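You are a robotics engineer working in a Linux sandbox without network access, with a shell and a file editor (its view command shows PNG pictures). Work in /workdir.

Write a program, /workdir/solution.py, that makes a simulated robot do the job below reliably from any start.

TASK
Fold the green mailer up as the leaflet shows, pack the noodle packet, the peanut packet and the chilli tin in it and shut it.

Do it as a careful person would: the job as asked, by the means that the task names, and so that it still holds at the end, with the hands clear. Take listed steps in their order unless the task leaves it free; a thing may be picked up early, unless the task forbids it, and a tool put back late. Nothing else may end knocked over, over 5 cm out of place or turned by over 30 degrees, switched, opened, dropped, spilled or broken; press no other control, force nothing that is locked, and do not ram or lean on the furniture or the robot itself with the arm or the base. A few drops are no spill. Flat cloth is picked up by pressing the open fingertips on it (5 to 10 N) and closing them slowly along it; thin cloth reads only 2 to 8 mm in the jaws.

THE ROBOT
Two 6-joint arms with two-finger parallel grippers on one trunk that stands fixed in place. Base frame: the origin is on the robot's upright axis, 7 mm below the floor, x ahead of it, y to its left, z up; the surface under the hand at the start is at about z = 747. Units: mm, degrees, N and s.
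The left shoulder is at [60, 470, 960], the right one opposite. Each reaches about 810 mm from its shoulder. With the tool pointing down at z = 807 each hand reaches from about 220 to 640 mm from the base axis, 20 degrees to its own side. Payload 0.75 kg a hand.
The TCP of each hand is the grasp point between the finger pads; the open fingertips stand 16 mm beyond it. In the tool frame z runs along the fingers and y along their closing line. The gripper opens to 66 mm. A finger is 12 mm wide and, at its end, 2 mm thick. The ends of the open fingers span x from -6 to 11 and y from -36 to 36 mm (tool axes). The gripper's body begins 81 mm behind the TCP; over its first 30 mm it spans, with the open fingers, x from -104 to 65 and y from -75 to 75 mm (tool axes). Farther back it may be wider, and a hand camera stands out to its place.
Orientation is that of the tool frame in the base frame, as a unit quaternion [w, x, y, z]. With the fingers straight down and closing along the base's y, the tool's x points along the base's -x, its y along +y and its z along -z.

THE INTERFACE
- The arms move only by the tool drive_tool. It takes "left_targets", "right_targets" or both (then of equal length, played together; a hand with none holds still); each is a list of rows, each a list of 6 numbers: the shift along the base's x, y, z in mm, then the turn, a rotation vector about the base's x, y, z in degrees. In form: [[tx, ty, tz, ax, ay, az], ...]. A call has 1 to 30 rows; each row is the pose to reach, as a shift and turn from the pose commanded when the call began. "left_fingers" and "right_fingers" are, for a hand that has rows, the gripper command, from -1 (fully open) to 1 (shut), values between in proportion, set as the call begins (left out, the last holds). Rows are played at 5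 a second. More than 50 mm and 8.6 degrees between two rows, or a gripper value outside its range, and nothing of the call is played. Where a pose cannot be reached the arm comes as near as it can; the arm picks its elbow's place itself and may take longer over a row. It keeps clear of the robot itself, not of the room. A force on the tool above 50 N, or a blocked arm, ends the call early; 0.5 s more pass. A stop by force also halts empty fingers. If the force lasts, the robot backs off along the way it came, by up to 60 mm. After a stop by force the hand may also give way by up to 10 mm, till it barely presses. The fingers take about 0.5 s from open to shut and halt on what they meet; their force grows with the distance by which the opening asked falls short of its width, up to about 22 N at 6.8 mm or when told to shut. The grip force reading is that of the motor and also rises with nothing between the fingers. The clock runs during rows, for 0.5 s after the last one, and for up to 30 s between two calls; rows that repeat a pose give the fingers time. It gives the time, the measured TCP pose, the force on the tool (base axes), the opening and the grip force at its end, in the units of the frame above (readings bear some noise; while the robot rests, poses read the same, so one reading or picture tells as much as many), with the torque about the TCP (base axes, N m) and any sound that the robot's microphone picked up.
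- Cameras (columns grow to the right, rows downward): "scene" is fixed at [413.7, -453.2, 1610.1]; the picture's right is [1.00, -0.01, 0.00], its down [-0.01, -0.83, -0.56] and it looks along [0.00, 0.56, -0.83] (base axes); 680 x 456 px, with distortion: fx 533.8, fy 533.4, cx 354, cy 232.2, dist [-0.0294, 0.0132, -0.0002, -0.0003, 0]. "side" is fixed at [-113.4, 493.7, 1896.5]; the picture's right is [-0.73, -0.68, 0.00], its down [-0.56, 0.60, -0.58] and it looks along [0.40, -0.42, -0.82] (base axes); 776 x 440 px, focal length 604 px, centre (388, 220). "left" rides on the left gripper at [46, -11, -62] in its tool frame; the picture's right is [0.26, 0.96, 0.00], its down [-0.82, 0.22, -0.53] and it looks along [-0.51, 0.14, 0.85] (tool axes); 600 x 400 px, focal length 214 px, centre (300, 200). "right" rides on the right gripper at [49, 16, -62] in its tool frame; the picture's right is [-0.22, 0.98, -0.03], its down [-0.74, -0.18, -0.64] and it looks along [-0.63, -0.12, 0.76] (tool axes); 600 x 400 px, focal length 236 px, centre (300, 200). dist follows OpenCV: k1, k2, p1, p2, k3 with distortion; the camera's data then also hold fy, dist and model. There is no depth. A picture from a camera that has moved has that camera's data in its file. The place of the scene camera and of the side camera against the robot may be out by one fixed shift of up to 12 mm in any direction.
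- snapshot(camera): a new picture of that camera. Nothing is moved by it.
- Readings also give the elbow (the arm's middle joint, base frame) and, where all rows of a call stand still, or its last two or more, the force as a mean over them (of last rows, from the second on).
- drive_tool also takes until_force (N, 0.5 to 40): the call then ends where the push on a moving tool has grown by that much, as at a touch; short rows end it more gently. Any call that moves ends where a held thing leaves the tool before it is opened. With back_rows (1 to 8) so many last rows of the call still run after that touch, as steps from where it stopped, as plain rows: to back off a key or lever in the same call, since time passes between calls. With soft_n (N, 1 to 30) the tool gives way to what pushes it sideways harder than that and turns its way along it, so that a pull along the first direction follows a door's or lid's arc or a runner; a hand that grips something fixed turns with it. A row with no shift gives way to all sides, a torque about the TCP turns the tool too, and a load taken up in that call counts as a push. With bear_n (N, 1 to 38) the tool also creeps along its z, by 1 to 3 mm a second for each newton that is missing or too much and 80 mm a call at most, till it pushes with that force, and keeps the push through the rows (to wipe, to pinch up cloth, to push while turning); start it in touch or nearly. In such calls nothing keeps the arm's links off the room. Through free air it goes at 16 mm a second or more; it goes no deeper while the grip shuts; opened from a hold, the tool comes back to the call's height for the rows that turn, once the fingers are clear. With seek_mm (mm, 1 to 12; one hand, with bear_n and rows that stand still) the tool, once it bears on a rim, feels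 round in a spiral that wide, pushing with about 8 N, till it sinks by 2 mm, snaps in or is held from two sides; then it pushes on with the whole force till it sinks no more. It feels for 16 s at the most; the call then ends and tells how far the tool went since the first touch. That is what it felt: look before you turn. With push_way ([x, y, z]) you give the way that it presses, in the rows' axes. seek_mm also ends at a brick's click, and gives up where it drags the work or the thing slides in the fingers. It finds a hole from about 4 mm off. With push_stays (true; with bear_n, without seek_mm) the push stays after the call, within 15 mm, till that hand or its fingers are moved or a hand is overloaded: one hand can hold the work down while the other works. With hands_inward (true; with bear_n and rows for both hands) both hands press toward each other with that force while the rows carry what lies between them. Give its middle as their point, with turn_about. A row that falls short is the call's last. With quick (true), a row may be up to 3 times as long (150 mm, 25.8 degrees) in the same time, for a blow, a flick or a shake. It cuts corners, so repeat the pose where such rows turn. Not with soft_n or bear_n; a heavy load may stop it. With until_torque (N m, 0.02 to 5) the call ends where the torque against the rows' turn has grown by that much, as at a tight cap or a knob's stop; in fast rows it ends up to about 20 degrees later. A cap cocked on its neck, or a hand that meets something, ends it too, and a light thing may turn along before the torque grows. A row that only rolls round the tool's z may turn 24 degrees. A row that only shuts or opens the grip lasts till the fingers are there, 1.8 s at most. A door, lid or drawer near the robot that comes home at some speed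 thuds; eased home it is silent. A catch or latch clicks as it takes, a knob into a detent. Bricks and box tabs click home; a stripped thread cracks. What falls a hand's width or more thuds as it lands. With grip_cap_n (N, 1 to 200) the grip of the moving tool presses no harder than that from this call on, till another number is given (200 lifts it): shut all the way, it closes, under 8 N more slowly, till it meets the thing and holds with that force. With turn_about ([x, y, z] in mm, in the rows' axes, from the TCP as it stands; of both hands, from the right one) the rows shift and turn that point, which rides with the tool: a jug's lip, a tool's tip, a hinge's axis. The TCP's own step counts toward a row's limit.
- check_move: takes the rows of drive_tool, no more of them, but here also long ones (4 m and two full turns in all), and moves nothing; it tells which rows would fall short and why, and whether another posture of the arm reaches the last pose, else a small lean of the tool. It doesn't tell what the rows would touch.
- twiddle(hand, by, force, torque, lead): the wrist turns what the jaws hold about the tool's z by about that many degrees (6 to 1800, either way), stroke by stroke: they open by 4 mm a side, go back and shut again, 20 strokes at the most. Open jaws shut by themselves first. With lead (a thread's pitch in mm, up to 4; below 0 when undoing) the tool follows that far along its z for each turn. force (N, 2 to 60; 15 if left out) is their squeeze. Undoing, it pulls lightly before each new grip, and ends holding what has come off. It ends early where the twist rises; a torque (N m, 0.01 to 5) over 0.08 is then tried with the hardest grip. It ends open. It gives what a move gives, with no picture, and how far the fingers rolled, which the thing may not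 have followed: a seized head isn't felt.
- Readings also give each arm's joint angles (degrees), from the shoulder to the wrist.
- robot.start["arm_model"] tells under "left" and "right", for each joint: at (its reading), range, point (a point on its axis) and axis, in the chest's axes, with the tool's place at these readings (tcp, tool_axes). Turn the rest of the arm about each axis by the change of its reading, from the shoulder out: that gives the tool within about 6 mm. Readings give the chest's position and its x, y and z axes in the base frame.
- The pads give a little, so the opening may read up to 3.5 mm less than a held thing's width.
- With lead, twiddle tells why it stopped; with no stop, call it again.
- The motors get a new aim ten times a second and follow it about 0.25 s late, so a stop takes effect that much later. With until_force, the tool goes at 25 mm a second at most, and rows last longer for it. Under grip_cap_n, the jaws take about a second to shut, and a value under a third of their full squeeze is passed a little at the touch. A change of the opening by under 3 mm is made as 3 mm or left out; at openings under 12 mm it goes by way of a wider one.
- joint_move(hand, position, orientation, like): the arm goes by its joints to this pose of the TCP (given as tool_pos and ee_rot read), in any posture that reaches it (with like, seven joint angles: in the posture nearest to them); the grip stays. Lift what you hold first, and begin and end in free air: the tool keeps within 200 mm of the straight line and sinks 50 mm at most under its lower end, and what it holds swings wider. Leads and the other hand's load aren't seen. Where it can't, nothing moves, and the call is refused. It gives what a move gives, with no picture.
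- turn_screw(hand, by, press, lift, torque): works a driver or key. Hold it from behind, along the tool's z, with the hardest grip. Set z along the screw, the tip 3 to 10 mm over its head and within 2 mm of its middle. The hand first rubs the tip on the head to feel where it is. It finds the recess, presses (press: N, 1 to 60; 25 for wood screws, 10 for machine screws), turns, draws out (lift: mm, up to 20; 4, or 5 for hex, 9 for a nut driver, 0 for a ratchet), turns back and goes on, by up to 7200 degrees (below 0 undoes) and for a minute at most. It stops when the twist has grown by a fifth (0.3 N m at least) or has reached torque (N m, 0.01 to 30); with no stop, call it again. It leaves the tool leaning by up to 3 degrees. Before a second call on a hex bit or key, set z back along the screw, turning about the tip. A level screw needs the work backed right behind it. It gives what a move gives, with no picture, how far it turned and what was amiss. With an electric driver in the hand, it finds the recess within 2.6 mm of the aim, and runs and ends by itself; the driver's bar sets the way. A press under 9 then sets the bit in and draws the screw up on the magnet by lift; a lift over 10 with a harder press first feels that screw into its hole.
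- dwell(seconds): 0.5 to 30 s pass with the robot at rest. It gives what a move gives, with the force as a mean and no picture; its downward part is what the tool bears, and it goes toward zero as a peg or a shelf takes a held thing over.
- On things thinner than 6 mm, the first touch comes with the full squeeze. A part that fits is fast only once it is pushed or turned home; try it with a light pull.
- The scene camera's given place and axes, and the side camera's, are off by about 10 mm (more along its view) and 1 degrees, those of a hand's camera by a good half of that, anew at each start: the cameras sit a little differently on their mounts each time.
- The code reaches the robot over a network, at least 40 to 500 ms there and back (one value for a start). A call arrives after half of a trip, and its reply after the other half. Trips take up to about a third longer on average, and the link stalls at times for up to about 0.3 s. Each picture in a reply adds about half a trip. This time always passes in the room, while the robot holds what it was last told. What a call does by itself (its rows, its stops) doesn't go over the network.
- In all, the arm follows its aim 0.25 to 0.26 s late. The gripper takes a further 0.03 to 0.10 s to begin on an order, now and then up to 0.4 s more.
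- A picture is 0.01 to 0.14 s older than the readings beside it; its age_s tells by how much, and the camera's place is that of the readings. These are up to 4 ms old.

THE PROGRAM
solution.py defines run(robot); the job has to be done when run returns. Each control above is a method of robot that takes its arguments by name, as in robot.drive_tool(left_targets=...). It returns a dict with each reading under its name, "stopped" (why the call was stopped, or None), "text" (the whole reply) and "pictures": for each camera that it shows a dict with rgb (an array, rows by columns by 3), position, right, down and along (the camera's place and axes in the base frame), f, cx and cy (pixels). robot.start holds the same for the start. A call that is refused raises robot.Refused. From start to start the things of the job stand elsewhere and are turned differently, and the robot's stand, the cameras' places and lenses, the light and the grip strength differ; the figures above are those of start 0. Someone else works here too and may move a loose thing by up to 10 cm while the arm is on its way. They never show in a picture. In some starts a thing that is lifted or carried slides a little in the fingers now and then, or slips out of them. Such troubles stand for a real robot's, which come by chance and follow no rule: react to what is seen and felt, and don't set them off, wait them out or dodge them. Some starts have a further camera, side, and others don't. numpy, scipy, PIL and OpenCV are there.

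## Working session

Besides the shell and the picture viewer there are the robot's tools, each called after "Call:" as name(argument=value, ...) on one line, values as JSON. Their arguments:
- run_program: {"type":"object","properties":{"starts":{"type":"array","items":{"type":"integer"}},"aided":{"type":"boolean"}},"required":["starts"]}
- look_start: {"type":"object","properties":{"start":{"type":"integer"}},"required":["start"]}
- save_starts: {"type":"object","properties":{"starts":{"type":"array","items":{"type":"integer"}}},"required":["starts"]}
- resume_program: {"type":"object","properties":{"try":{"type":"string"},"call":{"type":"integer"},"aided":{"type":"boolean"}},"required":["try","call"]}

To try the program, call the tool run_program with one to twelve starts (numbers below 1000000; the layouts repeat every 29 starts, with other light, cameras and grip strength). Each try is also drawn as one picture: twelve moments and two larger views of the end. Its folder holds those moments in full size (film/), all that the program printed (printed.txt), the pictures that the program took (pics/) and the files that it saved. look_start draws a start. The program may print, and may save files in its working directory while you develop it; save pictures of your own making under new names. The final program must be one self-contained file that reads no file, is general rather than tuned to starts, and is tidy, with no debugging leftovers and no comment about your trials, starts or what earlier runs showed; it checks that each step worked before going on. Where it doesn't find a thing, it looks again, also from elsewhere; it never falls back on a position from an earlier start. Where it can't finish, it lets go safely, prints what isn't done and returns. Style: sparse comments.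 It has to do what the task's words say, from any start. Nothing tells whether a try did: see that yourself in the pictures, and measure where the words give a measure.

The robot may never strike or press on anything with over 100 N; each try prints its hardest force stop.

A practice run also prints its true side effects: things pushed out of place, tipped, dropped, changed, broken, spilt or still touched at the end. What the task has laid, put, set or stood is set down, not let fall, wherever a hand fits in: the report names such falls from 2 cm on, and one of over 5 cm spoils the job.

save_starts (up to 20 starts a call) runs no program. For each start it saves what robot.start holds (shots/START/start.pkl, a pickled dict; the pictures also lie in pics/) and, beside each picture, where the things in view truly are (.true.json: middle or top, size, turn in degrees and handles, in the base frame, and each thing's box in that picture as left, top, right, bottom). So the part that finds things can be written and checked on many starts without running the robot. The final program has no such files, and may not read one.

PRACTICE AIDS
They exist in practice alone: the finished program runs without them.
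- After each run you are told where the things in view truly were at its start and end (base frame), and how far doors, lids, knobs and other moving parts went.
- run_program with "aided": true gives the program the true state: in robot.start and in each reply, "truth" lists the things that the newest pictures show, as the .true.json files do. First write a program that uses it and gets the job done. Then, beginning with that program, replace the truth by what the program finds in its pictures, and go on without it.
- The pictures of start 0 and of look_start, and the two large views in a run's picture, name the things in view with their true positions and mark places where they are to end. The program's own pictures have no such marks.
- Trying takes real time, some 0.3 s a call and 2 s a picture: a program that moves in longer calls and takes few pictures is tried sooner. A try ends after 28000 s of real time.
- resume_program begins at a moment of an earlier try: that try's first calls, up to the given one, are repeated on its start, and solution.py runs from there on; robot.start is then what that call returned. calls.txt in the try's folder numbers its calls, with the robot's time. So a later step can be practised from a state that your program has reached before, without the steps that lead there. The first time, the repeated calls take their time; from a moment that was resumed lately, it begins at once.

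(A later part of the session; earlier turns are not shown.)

```bash
cd /workdir && ls && ls src tools dev && wc -l src/* && cat src/1_arms.py
```

```text
dev
mk
pics
runs
shots
solution.py
src
start0
tools
view
dev:
__pycache__
fold.py
geo.py
kin.py
lab.py
lib0.py
motion.py
prog.py
shut_ok.py
steps.py
vis.py

src:
1_arms.py
2_model.py
3_sight.py
4_moves.py
5_cell.py
6_job.py

tools:
build.py
bundle0.py
calib1.py
calib2.py
dry.py
first.py
grip.py
layouts.py
leaf0.py
mock.py
montage.py
rect.py
sag.py
st.py
stiff.py
stiff2.py
tab.py
tops.py
  302 src/1_arms.py
  135 src/2_model.py
  223 src/3_sight.py
  258 src/4_moves.py
  218 src/5_cell.py
  234 src/6_job.py
 1370 total
"""Folds the green mailer, packs the three goods in it and shuts it.

Units are mm, degrees and N. The mailer's frame has its origin in the middle of the base panel,
u toward the lid and v to the left. A hand's pose is that of its shut fingertips.
"""
import re
from collections import namedtuple
from itertools import product

import cv2
import numpy as np
from scipy.sparse.csgraph import dijkstra
from scipy.spatial import cKDTree
from scipy.spatial.distance import cdist
from scipy.spatial.transform import Rotation

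X, Y, Z = np.eye(3)
U, V = X, Y
SIGN = {"left": 1, "right": -1}
OTHER = {"left": "right", "right": "left"}
Pose = namedtuple("Pose", "p R push", defaults=(np.zeros(6),))


class Stuck(Exception):
    """A step cannot go on."""


def sin(deg):
    return np.sin(np.radians(deg))


def cos(deg):
    return np.cos(np.radians(deg))


def atan2(y, x):
    return np.degrees(np.arctan2(y, x))


def norm(v):
    return np.linalg.norm(v, axis=-1)


def unit(v):
    return v / (norm(v)[..., None] + 1e-12)


def rot(axis, deg):
    x, y, z = axis
    K = np.array([[0, -z, y], [z, 0, -x], [-y, x, 0]], float)
    a = np.radians(deg)[..., None, None]
    return np.eye(3) + np.sin(a) * K + (1 - np.cos(a)) * (K @ K)


def turned(R, v):
    return (R @ np.asarray(v)[..., None])[..., 0]


def expm(deg):
    return rot(unit(deg), norm(deg))


def logm(R):
    return Rotation.from_matrix(R).as_rotvec(degrees=True)


def ori(azimuth, tilt, roll):
    """Fingers tilted from straight down toward an azimuth; at roll 0 they close on a level line."""
    return rot(Z, azimuth) @ rot(Y, -tilt) @ rot(Z, roll) @ np.diag([-1.0, 1, -1])


def touch(point, R, finger=0, force=(0, 0, 0)):
    """The pose in which the fingertip that is `finger` mm along the closing line pushes on a point."""
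    lever = R[:, 1] * finger
    return Pose(np.asarray(point, float) - lever, R, np.r_[force, np.cross(lever, force)])


def between(a, b, step, turn):
    w = logm(b.R @ a.R.T)
    n = int(max(1, np.ceil(norm(b.p - a.p) / step), np.ceil(norm(w) / turn)))
    return [Pose(a.p + (b.p - a.p) * k, expm(w * k) @ a.R, a.push + (b.push - a.push) * k)
            for k in np.arange(1, n + 1) / n]


# ---------------------------------------------------------------- arms

JOINTS = [0, 1, 3, 4, 5, 6]
TIP = np.array([3.5, 0.0, 15.5])
STIFFNESS = np.radians([70e3, 175e3, 240e3, 60e3, 135e3, 14e3])
FRICTION = np.array([0.26, 0.66, 0.42, 0.2, 0.15, 0.35])
SAG = np.array([[0, 3.6, 0, 0, 0, 0], [0, 1.45, 1.8, 0, 0, 0], [0, 0.9, 0.9, 2.6, 1.9, 0], [0, 0, 0, 0, 0, -1.8]])

# Balls (x, y, z, radius) about the TCP that cover a finger and the rest of the hand.
FINGER = np.array([(3.5, 1, 11, 5), (3.5, 2, 1, 8), (-2, 5, -12, 9), (9, 5, -12, 9), (-7, 8, -28, 11),
                   (14, 8, -28, 11), (-12, 10, -46, 13), (19, 10, -46, 13), (-12, 10, -65, 13), (19, 10, -65, 13)])
PALM = np.array([(x, y, -88, 19) for x in (-9, 22) for y in range(-60, 61, 30)]
                + [(-92, 0, -108, 24), (-92, 0, -130, 24), (-70, 0, -108, 24), (-50, 0, -128, 26)]
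                + [(0, 0, z, 38) for z in (-130, -165, -200)])


class Chain:
    """The kinematics of one arm; every method takes arrays of postures or poses too."""

    def __init__(self, start, side):
        model = start["arm_model"][side]
        origin = np.array(start["chest position"])
        self.at = np.array(model["at"])[JOINTS]
        self.low, self.high = np.array(model["range"])[JOINTS].T
        self.points = np.array(model["point"])[JOINTS] + origin
        self.axes = unit(np.array(model["axis"])[JOINTS])
        self.tcp = np.array(model["tcp"]) + origin
        self.R = Rotation.from_matrix(np.array(model["tool_axes"]).T).as_matrix()
        tcp, self.level, points, axes = self.fk(np.array([0, 0, 90.0, 0, 0, 0]))
        self.shoulder = points[1]
        self.upper, self.fore = points[2] - points[1], points[4] - points[2]
        self.hand = (tcp - points[4]) @ self.level
        self.signs = np.sign(axes[range(6), [2, 1, 1, 0, 1, 0]])

    def fk(self, q):
        """The TCP's place and axes, and a point on each joint's axis and its direction."""
        R, t = np.broadcast_to(np.eye(3), q.shape[:-1] + (3, 3)), np.zeros(3)
        points, axes = [], []
        for j, (point, axis) in enumerate(zip(self.points, self.axes)):
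            points.append(R @ point + t)
            axes.append(R @ axis)
            R = R @ rot(axis, q[..., j] - self.at[j])
            t = points[-1] - R @ point
        return R @ self.tcp + t, R @ self.R, np.stack(points, -2), np.stack(axes, -2)

    def ik(self, p, R):
        """Both postures of the wrist (first axis) and how far each keeps from the arm's limits."""
        w = p - R @ self.hand - self.shoulder
        a, b, c = norm(self.upper), norm(self.fore), norm(w)
        yaw, rise = atan2(w[..., 1], w[..., 0]), np.arcsin(w[..., 2] / c)
        upper = rise + np.arccos(np.clip((a * a + c * c - b * b) / (2 * a * c), -1, 1))
        fore = rise - np.arccos(np.clip((b * b + c * c - a * a) / (2 * b * c), -1, 1))
        lift = atan2(self.upper[2], self.upper[0]) - np.degrees(upper)
        pitch = atan2(self.fore[2], self.fore[0]) - np.degrees(fore)
        M = np.swapaxes(rot(Z, yaw) @ rot(Y, pitch), -1, -2) @ R @ self.level.T
        bend = np.degrees(np.arccos(np.clip(M[..., 0, 0], -1, 1)))
        q = self.signs * np.array([
            np.stack([yaw, lift, 90 + pitch - lift, atan2(s * M[..., 1, 0], -s * M[..., 2, 0]), s * bend,
                      atan2(s * M[..., 0, 1], s * M[..., 0, 2])], -1) for s in (1, -1)])
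        return q, np.minimum(np.minimum(q - self.low, self.high - q).min(-1), (a + b - c) / 2)


class Arm:
    """One arm with its joint offsets, sag, friction and give."""

    def __init__(self, start, side):
        self.side = side
        self.chain = Chain(start, side)
        self.offset = np.zeros(6)
        self.carried = np.zeros((0, 4))
        self.read(start)
        self.rest()
        p, R = self.chain.fk(self.q)[:2]
        self.lens = (np.array(start["pictures"][side]["position"]) - p) @ R

    def read(self, reply):
        rounded = np.array(reply[self.side + "_joint angles"])[JOINTS]
        p, _, points, axes = self.chain.fk(rounded)
        J = np.radians(np.cross(axes, p - points)).T
        self.q = rounded + J.T @ np.linalg.solve(J @ J.T + np.eye(3), reply[self.side + "_tool_pos"] - p)
        self.width = reply[self.side + "_width"]

    def rest(self):
        self.q_aim, self.q_cmd = self.q, self.q - self.sag(self.q)
        self.lead, self.push = np.zeros(6), np.zeros(6)

    def sag(self, q):
        p, R, points, axes = self.chain.fk(q)
        links = [points[2] - points[1], points[4] - points[2], p - points[4], 100 * R[:, 0]]
        return np.sum(np.cross(links, -1e-3 * Z) @ axes.T * SAG, 0)

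    def give(self, q, push):
        p, R, points, axes = self.chain.fk(q)
        return (np.cross(axes, p + R @ TIP - points) @ push[:3] + axes @ push[3:]) / STIFFNESS

    def load(self):
        """The force with which the hand pushes, from how far its joints trail their aims."""
        p, R, points, axes = self.chain.fk(self.q)
        lever = np.cross(axes, p + R @ TIP - points) / (STIFFNESS * FRICTION)[:, None]
        trail = self.q_aim + self.give(self.q_aim, self.push) - self.q
        return np.linalg.lstsq(lever, trail / FRICTION, rcond=None)[0]

    def tip_at(self, q):
        p, R = self.chain.fk(q + self.offset)[:2]
        return Pose(p + R @ TIP, R)

    def pose(self):
        return self.tip_at(self.q)

    def aim(self):
        return self.tip_at(self.q_aim)._replace(push=self.push)

    def postures(self, p, R):
        q, room = self.chain.ik(p - R @ TIP, R)
        q = q - self.offset
        return q, np.minimum(room, np.minimum(q - self.chain.low, self.chain.high - q).min(-1))

    def follow(self, poses):
        """The joint path through the poses that goes on from the present posture."""
        path, q = [], self.q_aim
        both, room = self.postures(np.array([k.p for k in poses]), np.array([k.R for k in poses]))
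        for i, pose in enumerate(poses):
            k = np.abs(both[:, i] - q).sum(1).argmin()
            if room[k, i] < 0.5 or np.abs(both[k, i] - q).max() > 60:
                raise Stuck(f"the {self.side} hand does not reach {np.round(pose.p)}")
            q = both[k, i]
            path.append((q, pose.push))
        return path

    def commands(self, path):
        """Motor aims that lead each joint by its friction and hold it up against its sag."""
        out, lead = [], self.lead
        at = self.q_aim + self.give(self.q_aim, self.push) if self.push.any() else self.q
        for q, push in path:
            free = q + self.give(q, push)
            moves = np.abs(free - at) > 0.04
            lead, at = np.where(moves, np.sign(free - at), lead), np.where(moves, free, at)
            out.append((q, free - self.sag(q) + lead * FRICTION, lead, push))
        return out

    def balls(self, q, width=None):
        """Middles and radii of balls that cover the fingers, the hand, its load and the arm."""
        p, R, points, _ = self.chain.fk(q + self.offset)
        finger = FINGER + [0, (self.width if width is None else width) / 2, 0, 0]
        hand = np.vstack([finger, finger * [1, -1, 1, 1], PALM, [*self.lens - 8 * Z, 25], self.carried])
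        shares = np.linspace(0, 0.84, 6)[:, None]
        links = [points[..., [a], :] * (1 - shares) + points[..., [b], :] * shares for a, b in ((2, 4), (2, 1))]
        middles = [p[..., None, :] + hand[:, :3] @ np.swapaxes(R, -1, -2), links[0], links[1][..., 1:4, :]]
        return np.concatenate(middles, -2), np.r_[hand[:, 3], np.full(9, 48.0)]


class Body:
    """Drives both arms along joint paths."""

    def __init__(self, robot):
        self.robot = robot
        self.arms = {side: Arm(robot.start, side) for side in SIGN}
        self.clicks = 0

    def take(self, reply):
        self.clicks += str(reply.get("heard")).count("click")
        for arm in self.arms.values():
            arm.read(reply)
        return reply

    def swing(self, side, q, push=np.zeros(6)):
        """Goes to a posture on a straight line in joint space."""
        arm = self.arms[side]
        state = arm.commands([(q, push)])[0]
        p, R = arm.chain.fk(state[1])[:2]
        try:
            reply = self.take(self.robot.joint_move(
                hand=side, position=p.tolist(), like=np.insert(state[1], 2, 0).tolist(),
                orientation=np.roll(Rotation.from_matrix(R).as_quat(), 1).tolist()))
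        except self.robot.Refused as refusal:
            raise Stuck(f"the {side} arm refused a move: {refusal}") from None
        if reply["stopped"]:
            arm.rest()
            raise Stuck(f"the {side} arm met something")
        arm.q_aim, arm.q_cmd, arm.lead, arm.push = state

    def commanded(self, side, q=None):
        arm = self.arms[side]
        return Pose(*arm.chain.fk(arm.q_cmd if q is None else q)[:2])

    def rows(self, paths):
        count = max(map(len, paths.values()))
        plans = {s: self.arms[s].commands(path + path[-1:] * (count - len(path))) for s, path in paths.items()}
        rows, last = [], {s: self.commanded(s) for s in plans}
        for i in range(count):
            poses = {s: self.commanded(s, plans[s][i][1]) for s in plans}
            parts = {s: between(last[s], poses[s], 48, 8.4) for s in plans}
            for k in range(max(map(len, parts.values()))):
                rows.append({s: (part[min(k, len(part) - 1)], plans[s][i]) for s, part in parts.items()})
            last = poses
        return rows

    def play(self, paths, widths=None, cap=None):
        """Plays joint paths, a row a point; the jaws go to `widths` with at most the force `cap`."""
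        rows = self.rows(paths)
        args = {s + "_fingers": float(np.clip(1 - w / 33, -1, 1)) for s, w in (widths or {}).items()}
        if args:
            args["grip_cap_n"] = cap or 200
        while rows:
            for s in paths:
                start = self.commanded(s)
                args[s + "_targets"] = [np.r_[row[s][0].p - start.p, logm(row[s][0].R @ start.R.T)].tolist()
                                        for row in rows[:30]]
            stopped = self.take(self.robot.drive_tool(**args))["stopped"]
            played = int(re.findall(r"\d+|$", stopped)[0] or 1) if stopped else 30
            for s, (_, state) in rows[:played][-1].items():
                arm = self.arms[s]
                arm.q_aim, arm.q_cmd, arm.lead, arm.push = state
                if stopped:
                    arm.rest()
            if stopped and "left the tool" not in stopped:
                raise Stuck(stopped)
            rows, args = rows[played:] or (rows[-1:] if stopped else []), {}
```

```bash
cd /workdir && cat src/2_model.py src/3_sight.py
```

```text
# ---------------------------------------------------------------- the mailer and the room

CARD = 3.2
HALF_U, HALF_V, WALL, LID = 56.5, 93.3, 63.0, 109.2
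PLATFORM_X, PLATFORM_Z = 183, 839
LEAFLET_LEAN = 28
TABLE, BOARD, CLUTTER = 741, 8.5, 30
Panel = namedtuple("Panel", "parent pivot way outline")


def dieline():
    """Each panel with a point on its crease, the way it lies from there and its outline on the flat blank."""
    def across(half):
        return half + [(u, -v) for u, v in half[::-1]]

    panels = {
        "base": (None, 0, U, across([(-56.5, 93.3), (56.5, 93.3)])),
        "front": ("base", 56.5, -U, across([(-56.5, 90.5), (-119.4, 90.5), (-119.4, 11), (-111.6, 8), (-108.6, 2)])),
        "back": ("base", 56.5, U, across([(56.5, 90.5), (119.5, 90.5)])),
        "lid": ("back", 119.5, U, across([(119.5, 83), (229.7, 83)])),
        "tuck": ("lid", 228.7, U, across([(228.7, 77.4), (266, 77.4), (276.5, 74.2), (283, 67.7), (286.3, 58)])),
    }
    ear = [(59.5, 90), (58, 138), (61, 142.1), (101.3, 142.4), (115.9, 117), (117.4, 90)]
    wing = [(122, 82), (124, 93), (132.2, 106.8), (146.6, 121.3), (168.3, 136.1), (203.8, 136.1), (223, 82)]
    for side, s in SIGN.items():
        for name, parent, crease, outline in (
                ("outer", "base", 93.3, [(-58, 93.3), (-58, 157), (58, 157), (58, 93.3)]),
                ("top", side + " outer", 156.3, [(-53.6, 156.3), (-53.6, 163.2), (53.6, 163.2), (53.6, 156.3)]),
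                ("inner", side + " top", 163.2, [(-53.6, 163.2), (-50.7, 224.6), (50.7, 224.6), (53.6, 163.2)]),
                ("front ear", "front", 90, [(-u, v) for u, v in ear]),
                ("back ear", "back", 90, ear),
                ("wing", "lid", 82, wing)):
            panels[f"{side} {name}"] = (parent, crease, s * V, [(u, s * v) for u, v in outline])
    return {name: Panel(parent, crease * way, way, np.c_[outline, np.zeros(len(outline))])
            for name, (parent, crease, way, outline) in panels.items()}


PANELS = dieline()
STATE = ["x", "y", "z", "yaw"] + list(PANELS)[1:]


def lineage(name):
    return [name] + lineage(PANELS[name].parent) if name else STATE[:4]


def edge_samples():
    """Points along the panels' edges: the panel's number, the place, the edge's direction and its outward normal."""
    rows = []
    for i, panel in enumerate(PANELS.values()):
        ends = np.roll(panel.outline, -1, 0)
        up = unit(np.cross(panel.outline, ends).sum(0))
        for a, b in zip(panel.outline, ends):
            n = max(1, int(norm(b - a) / 5))
            rows += [np.r_[i, a + (b - a) * (k + 0.5) / n, unit(b - a), np.cross(unit(b - a), up)] for k in range(n)]
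    rows = np.array(rows)
    return rows[:, 0].astype(int), rows[:, 1:4], rows[:, 4:7], rows[:, 7:]


def face_samples():
    rows = []
    for i, panel in enumerate(PANELS.values()):
        outline = panel.outline[:, :2].astype(np.float32)
        grid = product(*(np.arange(a + 5, b, 10.0) for a, b in zip(outline.min(0), outline.max(0))))
        rows += [(i, u, v, 0) for u, v in grid if cv2.pointPolygonTest(outline, (float(u), float(v)), False) > 0]
    rows = np.array(rows)
    return np.r_[rows[:, 0].astype(int), EDGE_PANEL[::2]], np.r_[rows[:, 1:], EDGE_POINT[::2]]


EDGE_PANEL, EDGE_POINT, EDGE_ALONG, EDGE_OUT = edge_samples()
FACE_PANEL, FACE_POINT = face_samples()
MOVED_BY = np.array([[key in lineage(name) for key in STATE] for name in PANELS])


def twist(axis, point):
    """The motion of one degree about a line."""
    return np.radians(np.concatenate([axis, np.cross(point, axis)], -1))


def slide(way):
    return np.concatenate([0 * way, way], -1)


class Mailer:
    """Where the mailer is and how far each crease is folded."""

    def __init__(self, state):
        self.state = np.r_[state, np.zeros(len(STATE) - len(state))]

    def __getitem__(self, key):
        return self.state[STATE.index(key)]

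    def __setitem__(self, key, value):
        self.state[STATE.index(key)] = value

    def fold(self, side, angles):
        for name, angle in angles.items():
            self[f"{side} {name}"] = angle

    def to_base(self, pose):
        R = rot(Z, self["yaw"])
        return Pose(pose.p @ R.T + self.state[:3], R @ pose.R, np.r_[R @ pose.push[:3], R @ pose.push[3:]])

    def from_base(self, pose):
        R = rot(Z, -self["yaw"])
        return Pose(R @ (pose.p - self.state[:3]), R @ pose.R, np.r_[R @ pose.push[:3], R @ pose.push[3:]])

    def frames(self):
        """For each panel the turn and shift that take the flat blank to the base frame."""
        frames = {"base": (rot(Z, self["yaw"]), self.state[:3])}
        for name, angle in zip(STATE[4:], self.state[4:]):
            parent, pivot, way, _ = PANELS[name]
            R, t = frames[parent]
            folded = R @ rot((way[1], -way[0], 0), angle)
            frames[name] = (folded, t + (R - folded) @ pivot)
        return [np.array(part) for part in zip(*frames.values())]

    def twists(self):
        """How each entry of the state moves the panels that hang on it."""
        R, t = self.frames()
        pivots, ways = (np.array([panel[k] for panel in PANELS.values()]) for k in (1, 2))
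        creases = twist(turned(R, np.cross(ways, Z)), turned(R, pivots) + t)
        return np.vstack([slide(np.eye(3)), twist(Z, self.state[:3]), creases[1:]])

    def cloud(self):
        R, t = self.frames()
        return turned(R[FACE_PANEL], FACE_POINT) + t[FACE_PANEL]


class Block(namedtuple("Block", "middle R half")):
    def distance(self, points):
        out = np.abs((points - self.middle) @ self.R) - self.half
        return norm(np.maximum(out, 0)) + np.minimum(out.max(-1), 0)


PLATFORM = Block(np.array([PLATFORM_X - 300, 0, PLATFORM_Z - 30]), np.eye(3), np.array([300, 700, 30]))
# ---------------------------------------------------------------- sight

def sample(image, px):
    px = np.atleast_3d(px.T).T.astype(np.float32) if px.ndim < 3 else px.astype(np.float32)
    out = cv2.remap(image, px[..., 0], px[..., 1], cv2.INTER_LINEAR, borderMode=cv2.BORDER_CONSTANT)
    return out[0] if len(out) == 1 else out


def climb(score, x, steps, halvings):
    """Raises a score by steps along each coordinate."""
    best = score(x)
    moves = np.diag(steps)[np.flatnonzero(steps)].astype(float)
    for _ in range(halvings):
        before = -np.inf
        while best > before:
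            before = best
            for move in np.vstack([moves, -moves]):
                tried = score(x + move)
                if tried > best:
                    best, x = tried, x + move
        moves /= 2
    return x


class Camera:
    """A camera's corrections: the joint offsets of its arm, and the shift and turn on its mount."""

    def __init__(self, arm=None):
        self.arm = arm
        self.fix = np.zeros(12)
        self.cast = np.zeros(2)
        self.spread = np.array([2, 2, 2, 4, 2, 4, 6, 6, 6, 0.7, 0.7, 0.7] if arm else [1] * 6 + [10, 10, 20, 1, 1, 1])
        self.jitter = np.repeat([0.5, 0.1] if arm else [0.3, 0.02], 3)
        if arm:
            arm.offset = self.fix[:6]


class View:
    """A picture, with a map that is 1 on green, -1 on other lit things and near 0 on the dark robot."""

    def __init__(self, camera, data):
        self.camera = camera
        self.q = camera.arm and camera.arm.q
        axes = np.transpose([data["right"], data["down"], data["along"]])
        self.given = np.array(data["position"], float), Rotation.from_matrix(axes).as_matrix()
        self.f = np.array([data["f"], data.get("fy", data["f"])], float)
        self.centre = np.array([data["cx"], data["cy"]], float) - 0.5
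        self.dist = data.get("dist")
        self.rgb = cv2.GaussianBlur(np.asarray(data["rgb"], np.float32), (0, 0), 0.7)
        self.size = np.array(self.rgb.shape[1::-1])
        self.light = self.rgb.max(2) / np.float32(max(140, np.percentile(self.rgb[::3, ::3].min(2), 90)))
        logs = np.log(self.rgb + 6)
        chroma = logs[..., [1]] - logs[..., [0, 2]]
        grey = (self.light > 0.65) & (self.rgb.max(2) < 250) & (np.abs(chroma - [-0.08, 0.08]).max(2) < 0.22)
        if grey.mean() > 0.03:
            camera.cast = np.median(chroma[grey][::7], 0)
        self.chroma = (chroma - camera.cast).astype(np.float32)
        green = np.clip(np.minimum(self.chroma[..., 0], 3 * self.chroma[..., 1]) / 0.12 - 1.5, -1, 1)
        self.lit = np.clip((self.light - 0.42) / 0.15, 0.1, 1)
        self.green = np.where(green > 0, green, green * self.lit)
        self.place()

    def place(self):
        """Applies the camera's corrections, and notes how each of them moves it."""
        (p, R), arm, fix = self.given, self.camera.arm, self.camera.fix
        joints = np.zeros((6, 6))
        if arm:
            p0, R0 = arm.chain.fk(self.q)[:2]
            p1, R1, points, axes = arm.chain.fk(self.q + arm.offset)
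            p, R, joints = p1 + R1 @ R0.T @ (p - p0), R1 @ R0.T @ R, twist(axes, points)
        self.p, self.R = p + R @ fix[6:9], R @ expm(fix[9:])
        self.twists = np.vstack([joints, slide(R.T), twist(R.T, self.p)])

    def project(self, points):
        local = (points - self.p) @ self.R
        xy = local[..., :2] / np.maximum(local[..., 2:], 5.0)
        if self.dist is not None:
            k1, k2, p1, p2, k3 = self.dist
            r2 = np.minimum(np.sum(xy * xy, -1, keepdims=True), 2.0)
            xy = xy * (1 + r2 * (k1 + r2 * (k2 + r2 * k3)) + 2 * xy.clip(-2, 2) @ [[p2], [p1]]) + r2 * [p2, p1]
        return np.clip(xy * self.f + self.centre, -4000, 4000)

    def mask(self, R, t):
        px = np.round(8 * self.project(turned(R[EDGE_PANEL], EDGE_POINT) + t[EDGE_PANEL])).astype(np.int32)
        mask = np.zeros(self.green.shape, np.uint8)
        for outline in np.split(px, np.flatnonzero(np.diff(EDGE_PANEL)) + 1):
            cv2.fillPoly(mask, [outline], 1, shift=3)
        return mask

    def cover(self, R, t):
        """The green less the other area, in square cm, that the panels cover."""
        mask = self.mask(R, t)
        return cv2.mean(self.green, mask)[0] * cv2.countNonZero(mask) * (norm(t[0] - self.p) / self.f[0] / 10) ** 2

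    def outline(self, R, t):
        """The edge samples on the mailer's silhouette: their panels, places, pixels and outward normals."""
        R_, t_ = R[EDGE_PANEL], t[EDGE_PANEL]
        points = turned(R_, EDGE_POINT) + t_
        px = self.project(points)
        along, out, up = (self.project(points + turned(R_, way)) - px for way in (EDGE_ALONG, EDGE_OUT, Z))
        normal = unit(along[:, ::-1] * [1, -1])
        normal *= np.sign(np.sum(normal * out, 1, keepdims=True))
        points = points + R_[:, :, 2] * np.sign(np.sum(normal * up, 1, keepdims=True)) * CARD / 2
        px, depth, mask = self.project(points), (points - self.p) @ self.R[:, 2:], self.mask(R, t)
        seen = (depth[:, 0] > 25) & (px > 5).all(1) & (px < self.size - 6).all(1)
        for gap in (2.0, np.maximum(4.5, 5 * self.f[0] / np.maximum(depth, 25))):
            seen &= sample(mask, px + normal * gap) == 0
        return EDGE_PANEL[seen], points[seen], px[seen], normal[seen]

    def edges(self, R, t, reach):
        """Where green ends near the silhouette: the panels, the offsets, and the offsets' change with a twist."""
        panels, points, px, normal = self.outline(R, t)
        if len(px) < 2:
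            return panels[:0], np.zeros(0), np.zeros((0, 6))
        s = np.arange(-reach - 4, reach + 4.1, 0.5)
        line = px[:, None] + normal[:, None] * s[:, None]
        green, shade = sample(self.green, line), sample(self.rgb, line) @ [0.5, 0.2, 0.3]
        step, rise = (np.roll(shade, -k, 1) - np.roll(shade, k, 1) for k in (1, 6))
        good = (np.roll(green, 6, 1) > 0) & (np.roll(green, -6, 1) < -0.3) & (rise > 0.12 * shade)
        good &= (step >= np.roll(step, 1, 1)) & (step > np.roll(step, -1, 1)) & (step > 0.15 * rise)
        good[:, :8] = good[:, -8:] = False
        i = np.flatnonzero(good.any(1))
        k = np.where(good, np.abs(s), np.inf)[i].argmin(1)
        a, b, c = (step[i, k + j] for j in (-1, 0, 1))
        slope = np.sum((self.project(points[i, None] + np.eye(3)) - px[i, None]) * normal[i, None], 2)
        return panels[i], s[k] + 0.25 * (a - c) / (a - 2 * b + c), np.c_[np.cross(points[i], slope), slope]


def fit(views, mailer, spread, reaches, cameras=()):
    """Moves the mailer, and the given cameras, onto the edges in the views.

    Returns how many edges agree in each view, and the doubt left in the mailer's state.
    """
    n = len(STATE)
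    prior = np.diag(1 / (np.concatenate([spread] + [camera.spread for camera in cameras]) ** 2 + 1e-6))
    moved = np.concatenate([np.zeros(n)] + [camera.fix for camera in cameras])
    for reach in reaches:
        frames, twists, rows = mailer.frames(), mailer.twists(), []
        for view in views:
            view.place()
            panels, offsets, slopes = view.edges(*frames, reach)
            own = -slopes @ view.twists.T
            J = np.hstack([slopes @ twists.T * MOVED_BY[panels]] + [own * (c is view.camera) for c in cameras])
            rows.append((J, own[:, 6:] * view.camera.jitter, offsets, offsets.copy()))
        scale = max(0.5, reach / 5)
        for _ in range(4):
            H, g, shakes = prior.copy(), -prior @ moved, []
            for J, shake, offsets, rest in rows:
                w = 1 / (scale ** 2 + rest ** 2) / 4
                shakes.append(np.linalg.solve(shake.T * w @ shake + np.eye(6), shake.T * w))
                steady = (J - shake @ (shakes[-1] @ J)).T * w
                H, g = H + steady @ J, g + steady @ offsets
            step = np.linalg.solve(H, g)
            for (J, shake, offsets, rest), solver in zip(rows, shakes):
                rest[:] = offsets - J @ step
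                rest -= shake @ (solver @ rest)
        moved += step
        mailer.state += step[:n]
        for camera, part in zip(cameras, step[n:].reshape(-1, 12)):
            camera.fix += part
    for view in views:
        view.place()
    return np.array([np.sum(np.abs(row[3]) < 1.2) for row in rows]), np.sqrt(np.diag(np.linalg.inv(H)))


def match(layers, shapes, yaws, low, high, cell):
    """Finds where level shapes (height, weight, outline) best cover the (view, map) layers: x, y, yaw and score."""
    grid = np.stack(np.meshgrid(*(np.arange(a, b, cell) for a, b in zip(low, high))), -1)
    maps = {z: np.mean([sample(layer, view.project(np.insert(grid, 2, z, 2))) for view, layer in layers], 0)
            for z in {shape[0] for shape in shapes}}
    half = int(max(norm(shape[2]).max() for shape in shapes) / cell) + 2
    best = (0, 0, 0, -np.inf)
    for yaw in yaws:
        kernels = {z: np.zeros((2 * half + 1, 2 * half + 1), np.float32) for z in maps}
        for z, weight, outline in shapes:
            corners = outline @ rot(Z, yaw)[:2, :2].T / cell + half
            cv2.fillPoly(kernels[z], [np.round(8 * corners).astype(np.int32)], weight, shift=3)
        score = sum(cv2.filter2D(maps[z], -1, kernels[z], borderType=cv2.BORDER_CONSTANT) for z in maps)
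        score /= sum(kernel.clip(0).sum() for kernel in kernels.values())
        if score.max() > best[3]:
            best = (*grid.reshape(-1, 2)[score.argmax()], yaw, score.max())
    return best


def oblong(length, width):
    return np.array([(1, 1), (-1, 1), (-1, -1), (1, -1)]) * [length / 2, width / 2]


def find_blank(views, z):
    shapes = [(z, 1, panel.outline[:, :2]) for panel in PANELS.values()]
    x, y, yaw, score = match([(v, v.green) for v in views], shapes, range(-180, 180, 6), (0, -700), (1000, 700), 8.0)
    return Mailer([x, y, z, yaw]) if score > 0.3 else None


def find_leaflet(views, z):
    """Finds the stand by its dark green drawings, given as bars (up its face, to the left, width, weight)."""
    bars = [(up, *bar) for up in (26, 48, 68) for bar in ((-60, 280, -1.5), (-122, 104, 1), (5, 90, 1))]
    bars += [(68, 135, 70, 1), (215, 135, 95, 1), (2, -60, 260, -0.7), (92, -60, 260, -0.7)]
    shapes = [(z + up * cos(LEAFLET_LEAN), weight, oblong(10, width) + (up * sin(LEAFLET_LEAN), left))
              for up, left, width, weight in bars]
    layers = [(view, view.green.clip(0)) for view in views]
    x, y, yaw, score = match(layers, shapes, range(-30, 31, 2), (300, -700), (1100, 500), 5.0)
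    R = rot(Z, yaw) @ rot(Y, LEAFLET_LEAN)
    return Block([x, y, z] + R @ [60, 0, 150], R, np.array([60, 205, 155])) if score * len(views) > 0.5 else None


def wood(view):
    warm = np.minimum(-view.chroma[..., 0] / 0.05, (view.chroma[..., 1] - view.chroma[..., 0]) / 0.14)
    return np.clip(warm - 1.2, -1, 1) * view.lit


def find_board(views, z):
    """The board, as high as the goods on it."""
    layers = [(view, wood(view)) for view in views]

    def search(size, *region):
        return *match(layers, [(z + BOARD, -1, oblong(*size + 40)), (z + BOARD, 1, oblong(*size))], *region), size

    *at, yaw, score, size = search(np.array([300, 140]), range(-90, 90, 4), (0, -700), (1000, 700), 6.0)
    region = yaw + np.arange(-3, 4, 1.5), np.subtract(at, 220), np.add(at, 220), 3.0
    sizes = np.array(list(product((280, 300, 320), (130, 140, 150))))
    *at, yaw, score, size = max((search(size, *region) for size in sizes), key=lambda found: found[3])
    return Block(np.r_[at, z], rot(Z, yaw), np.r_[size / 2, BOARD + 20]) if score > 0.3 else None
```

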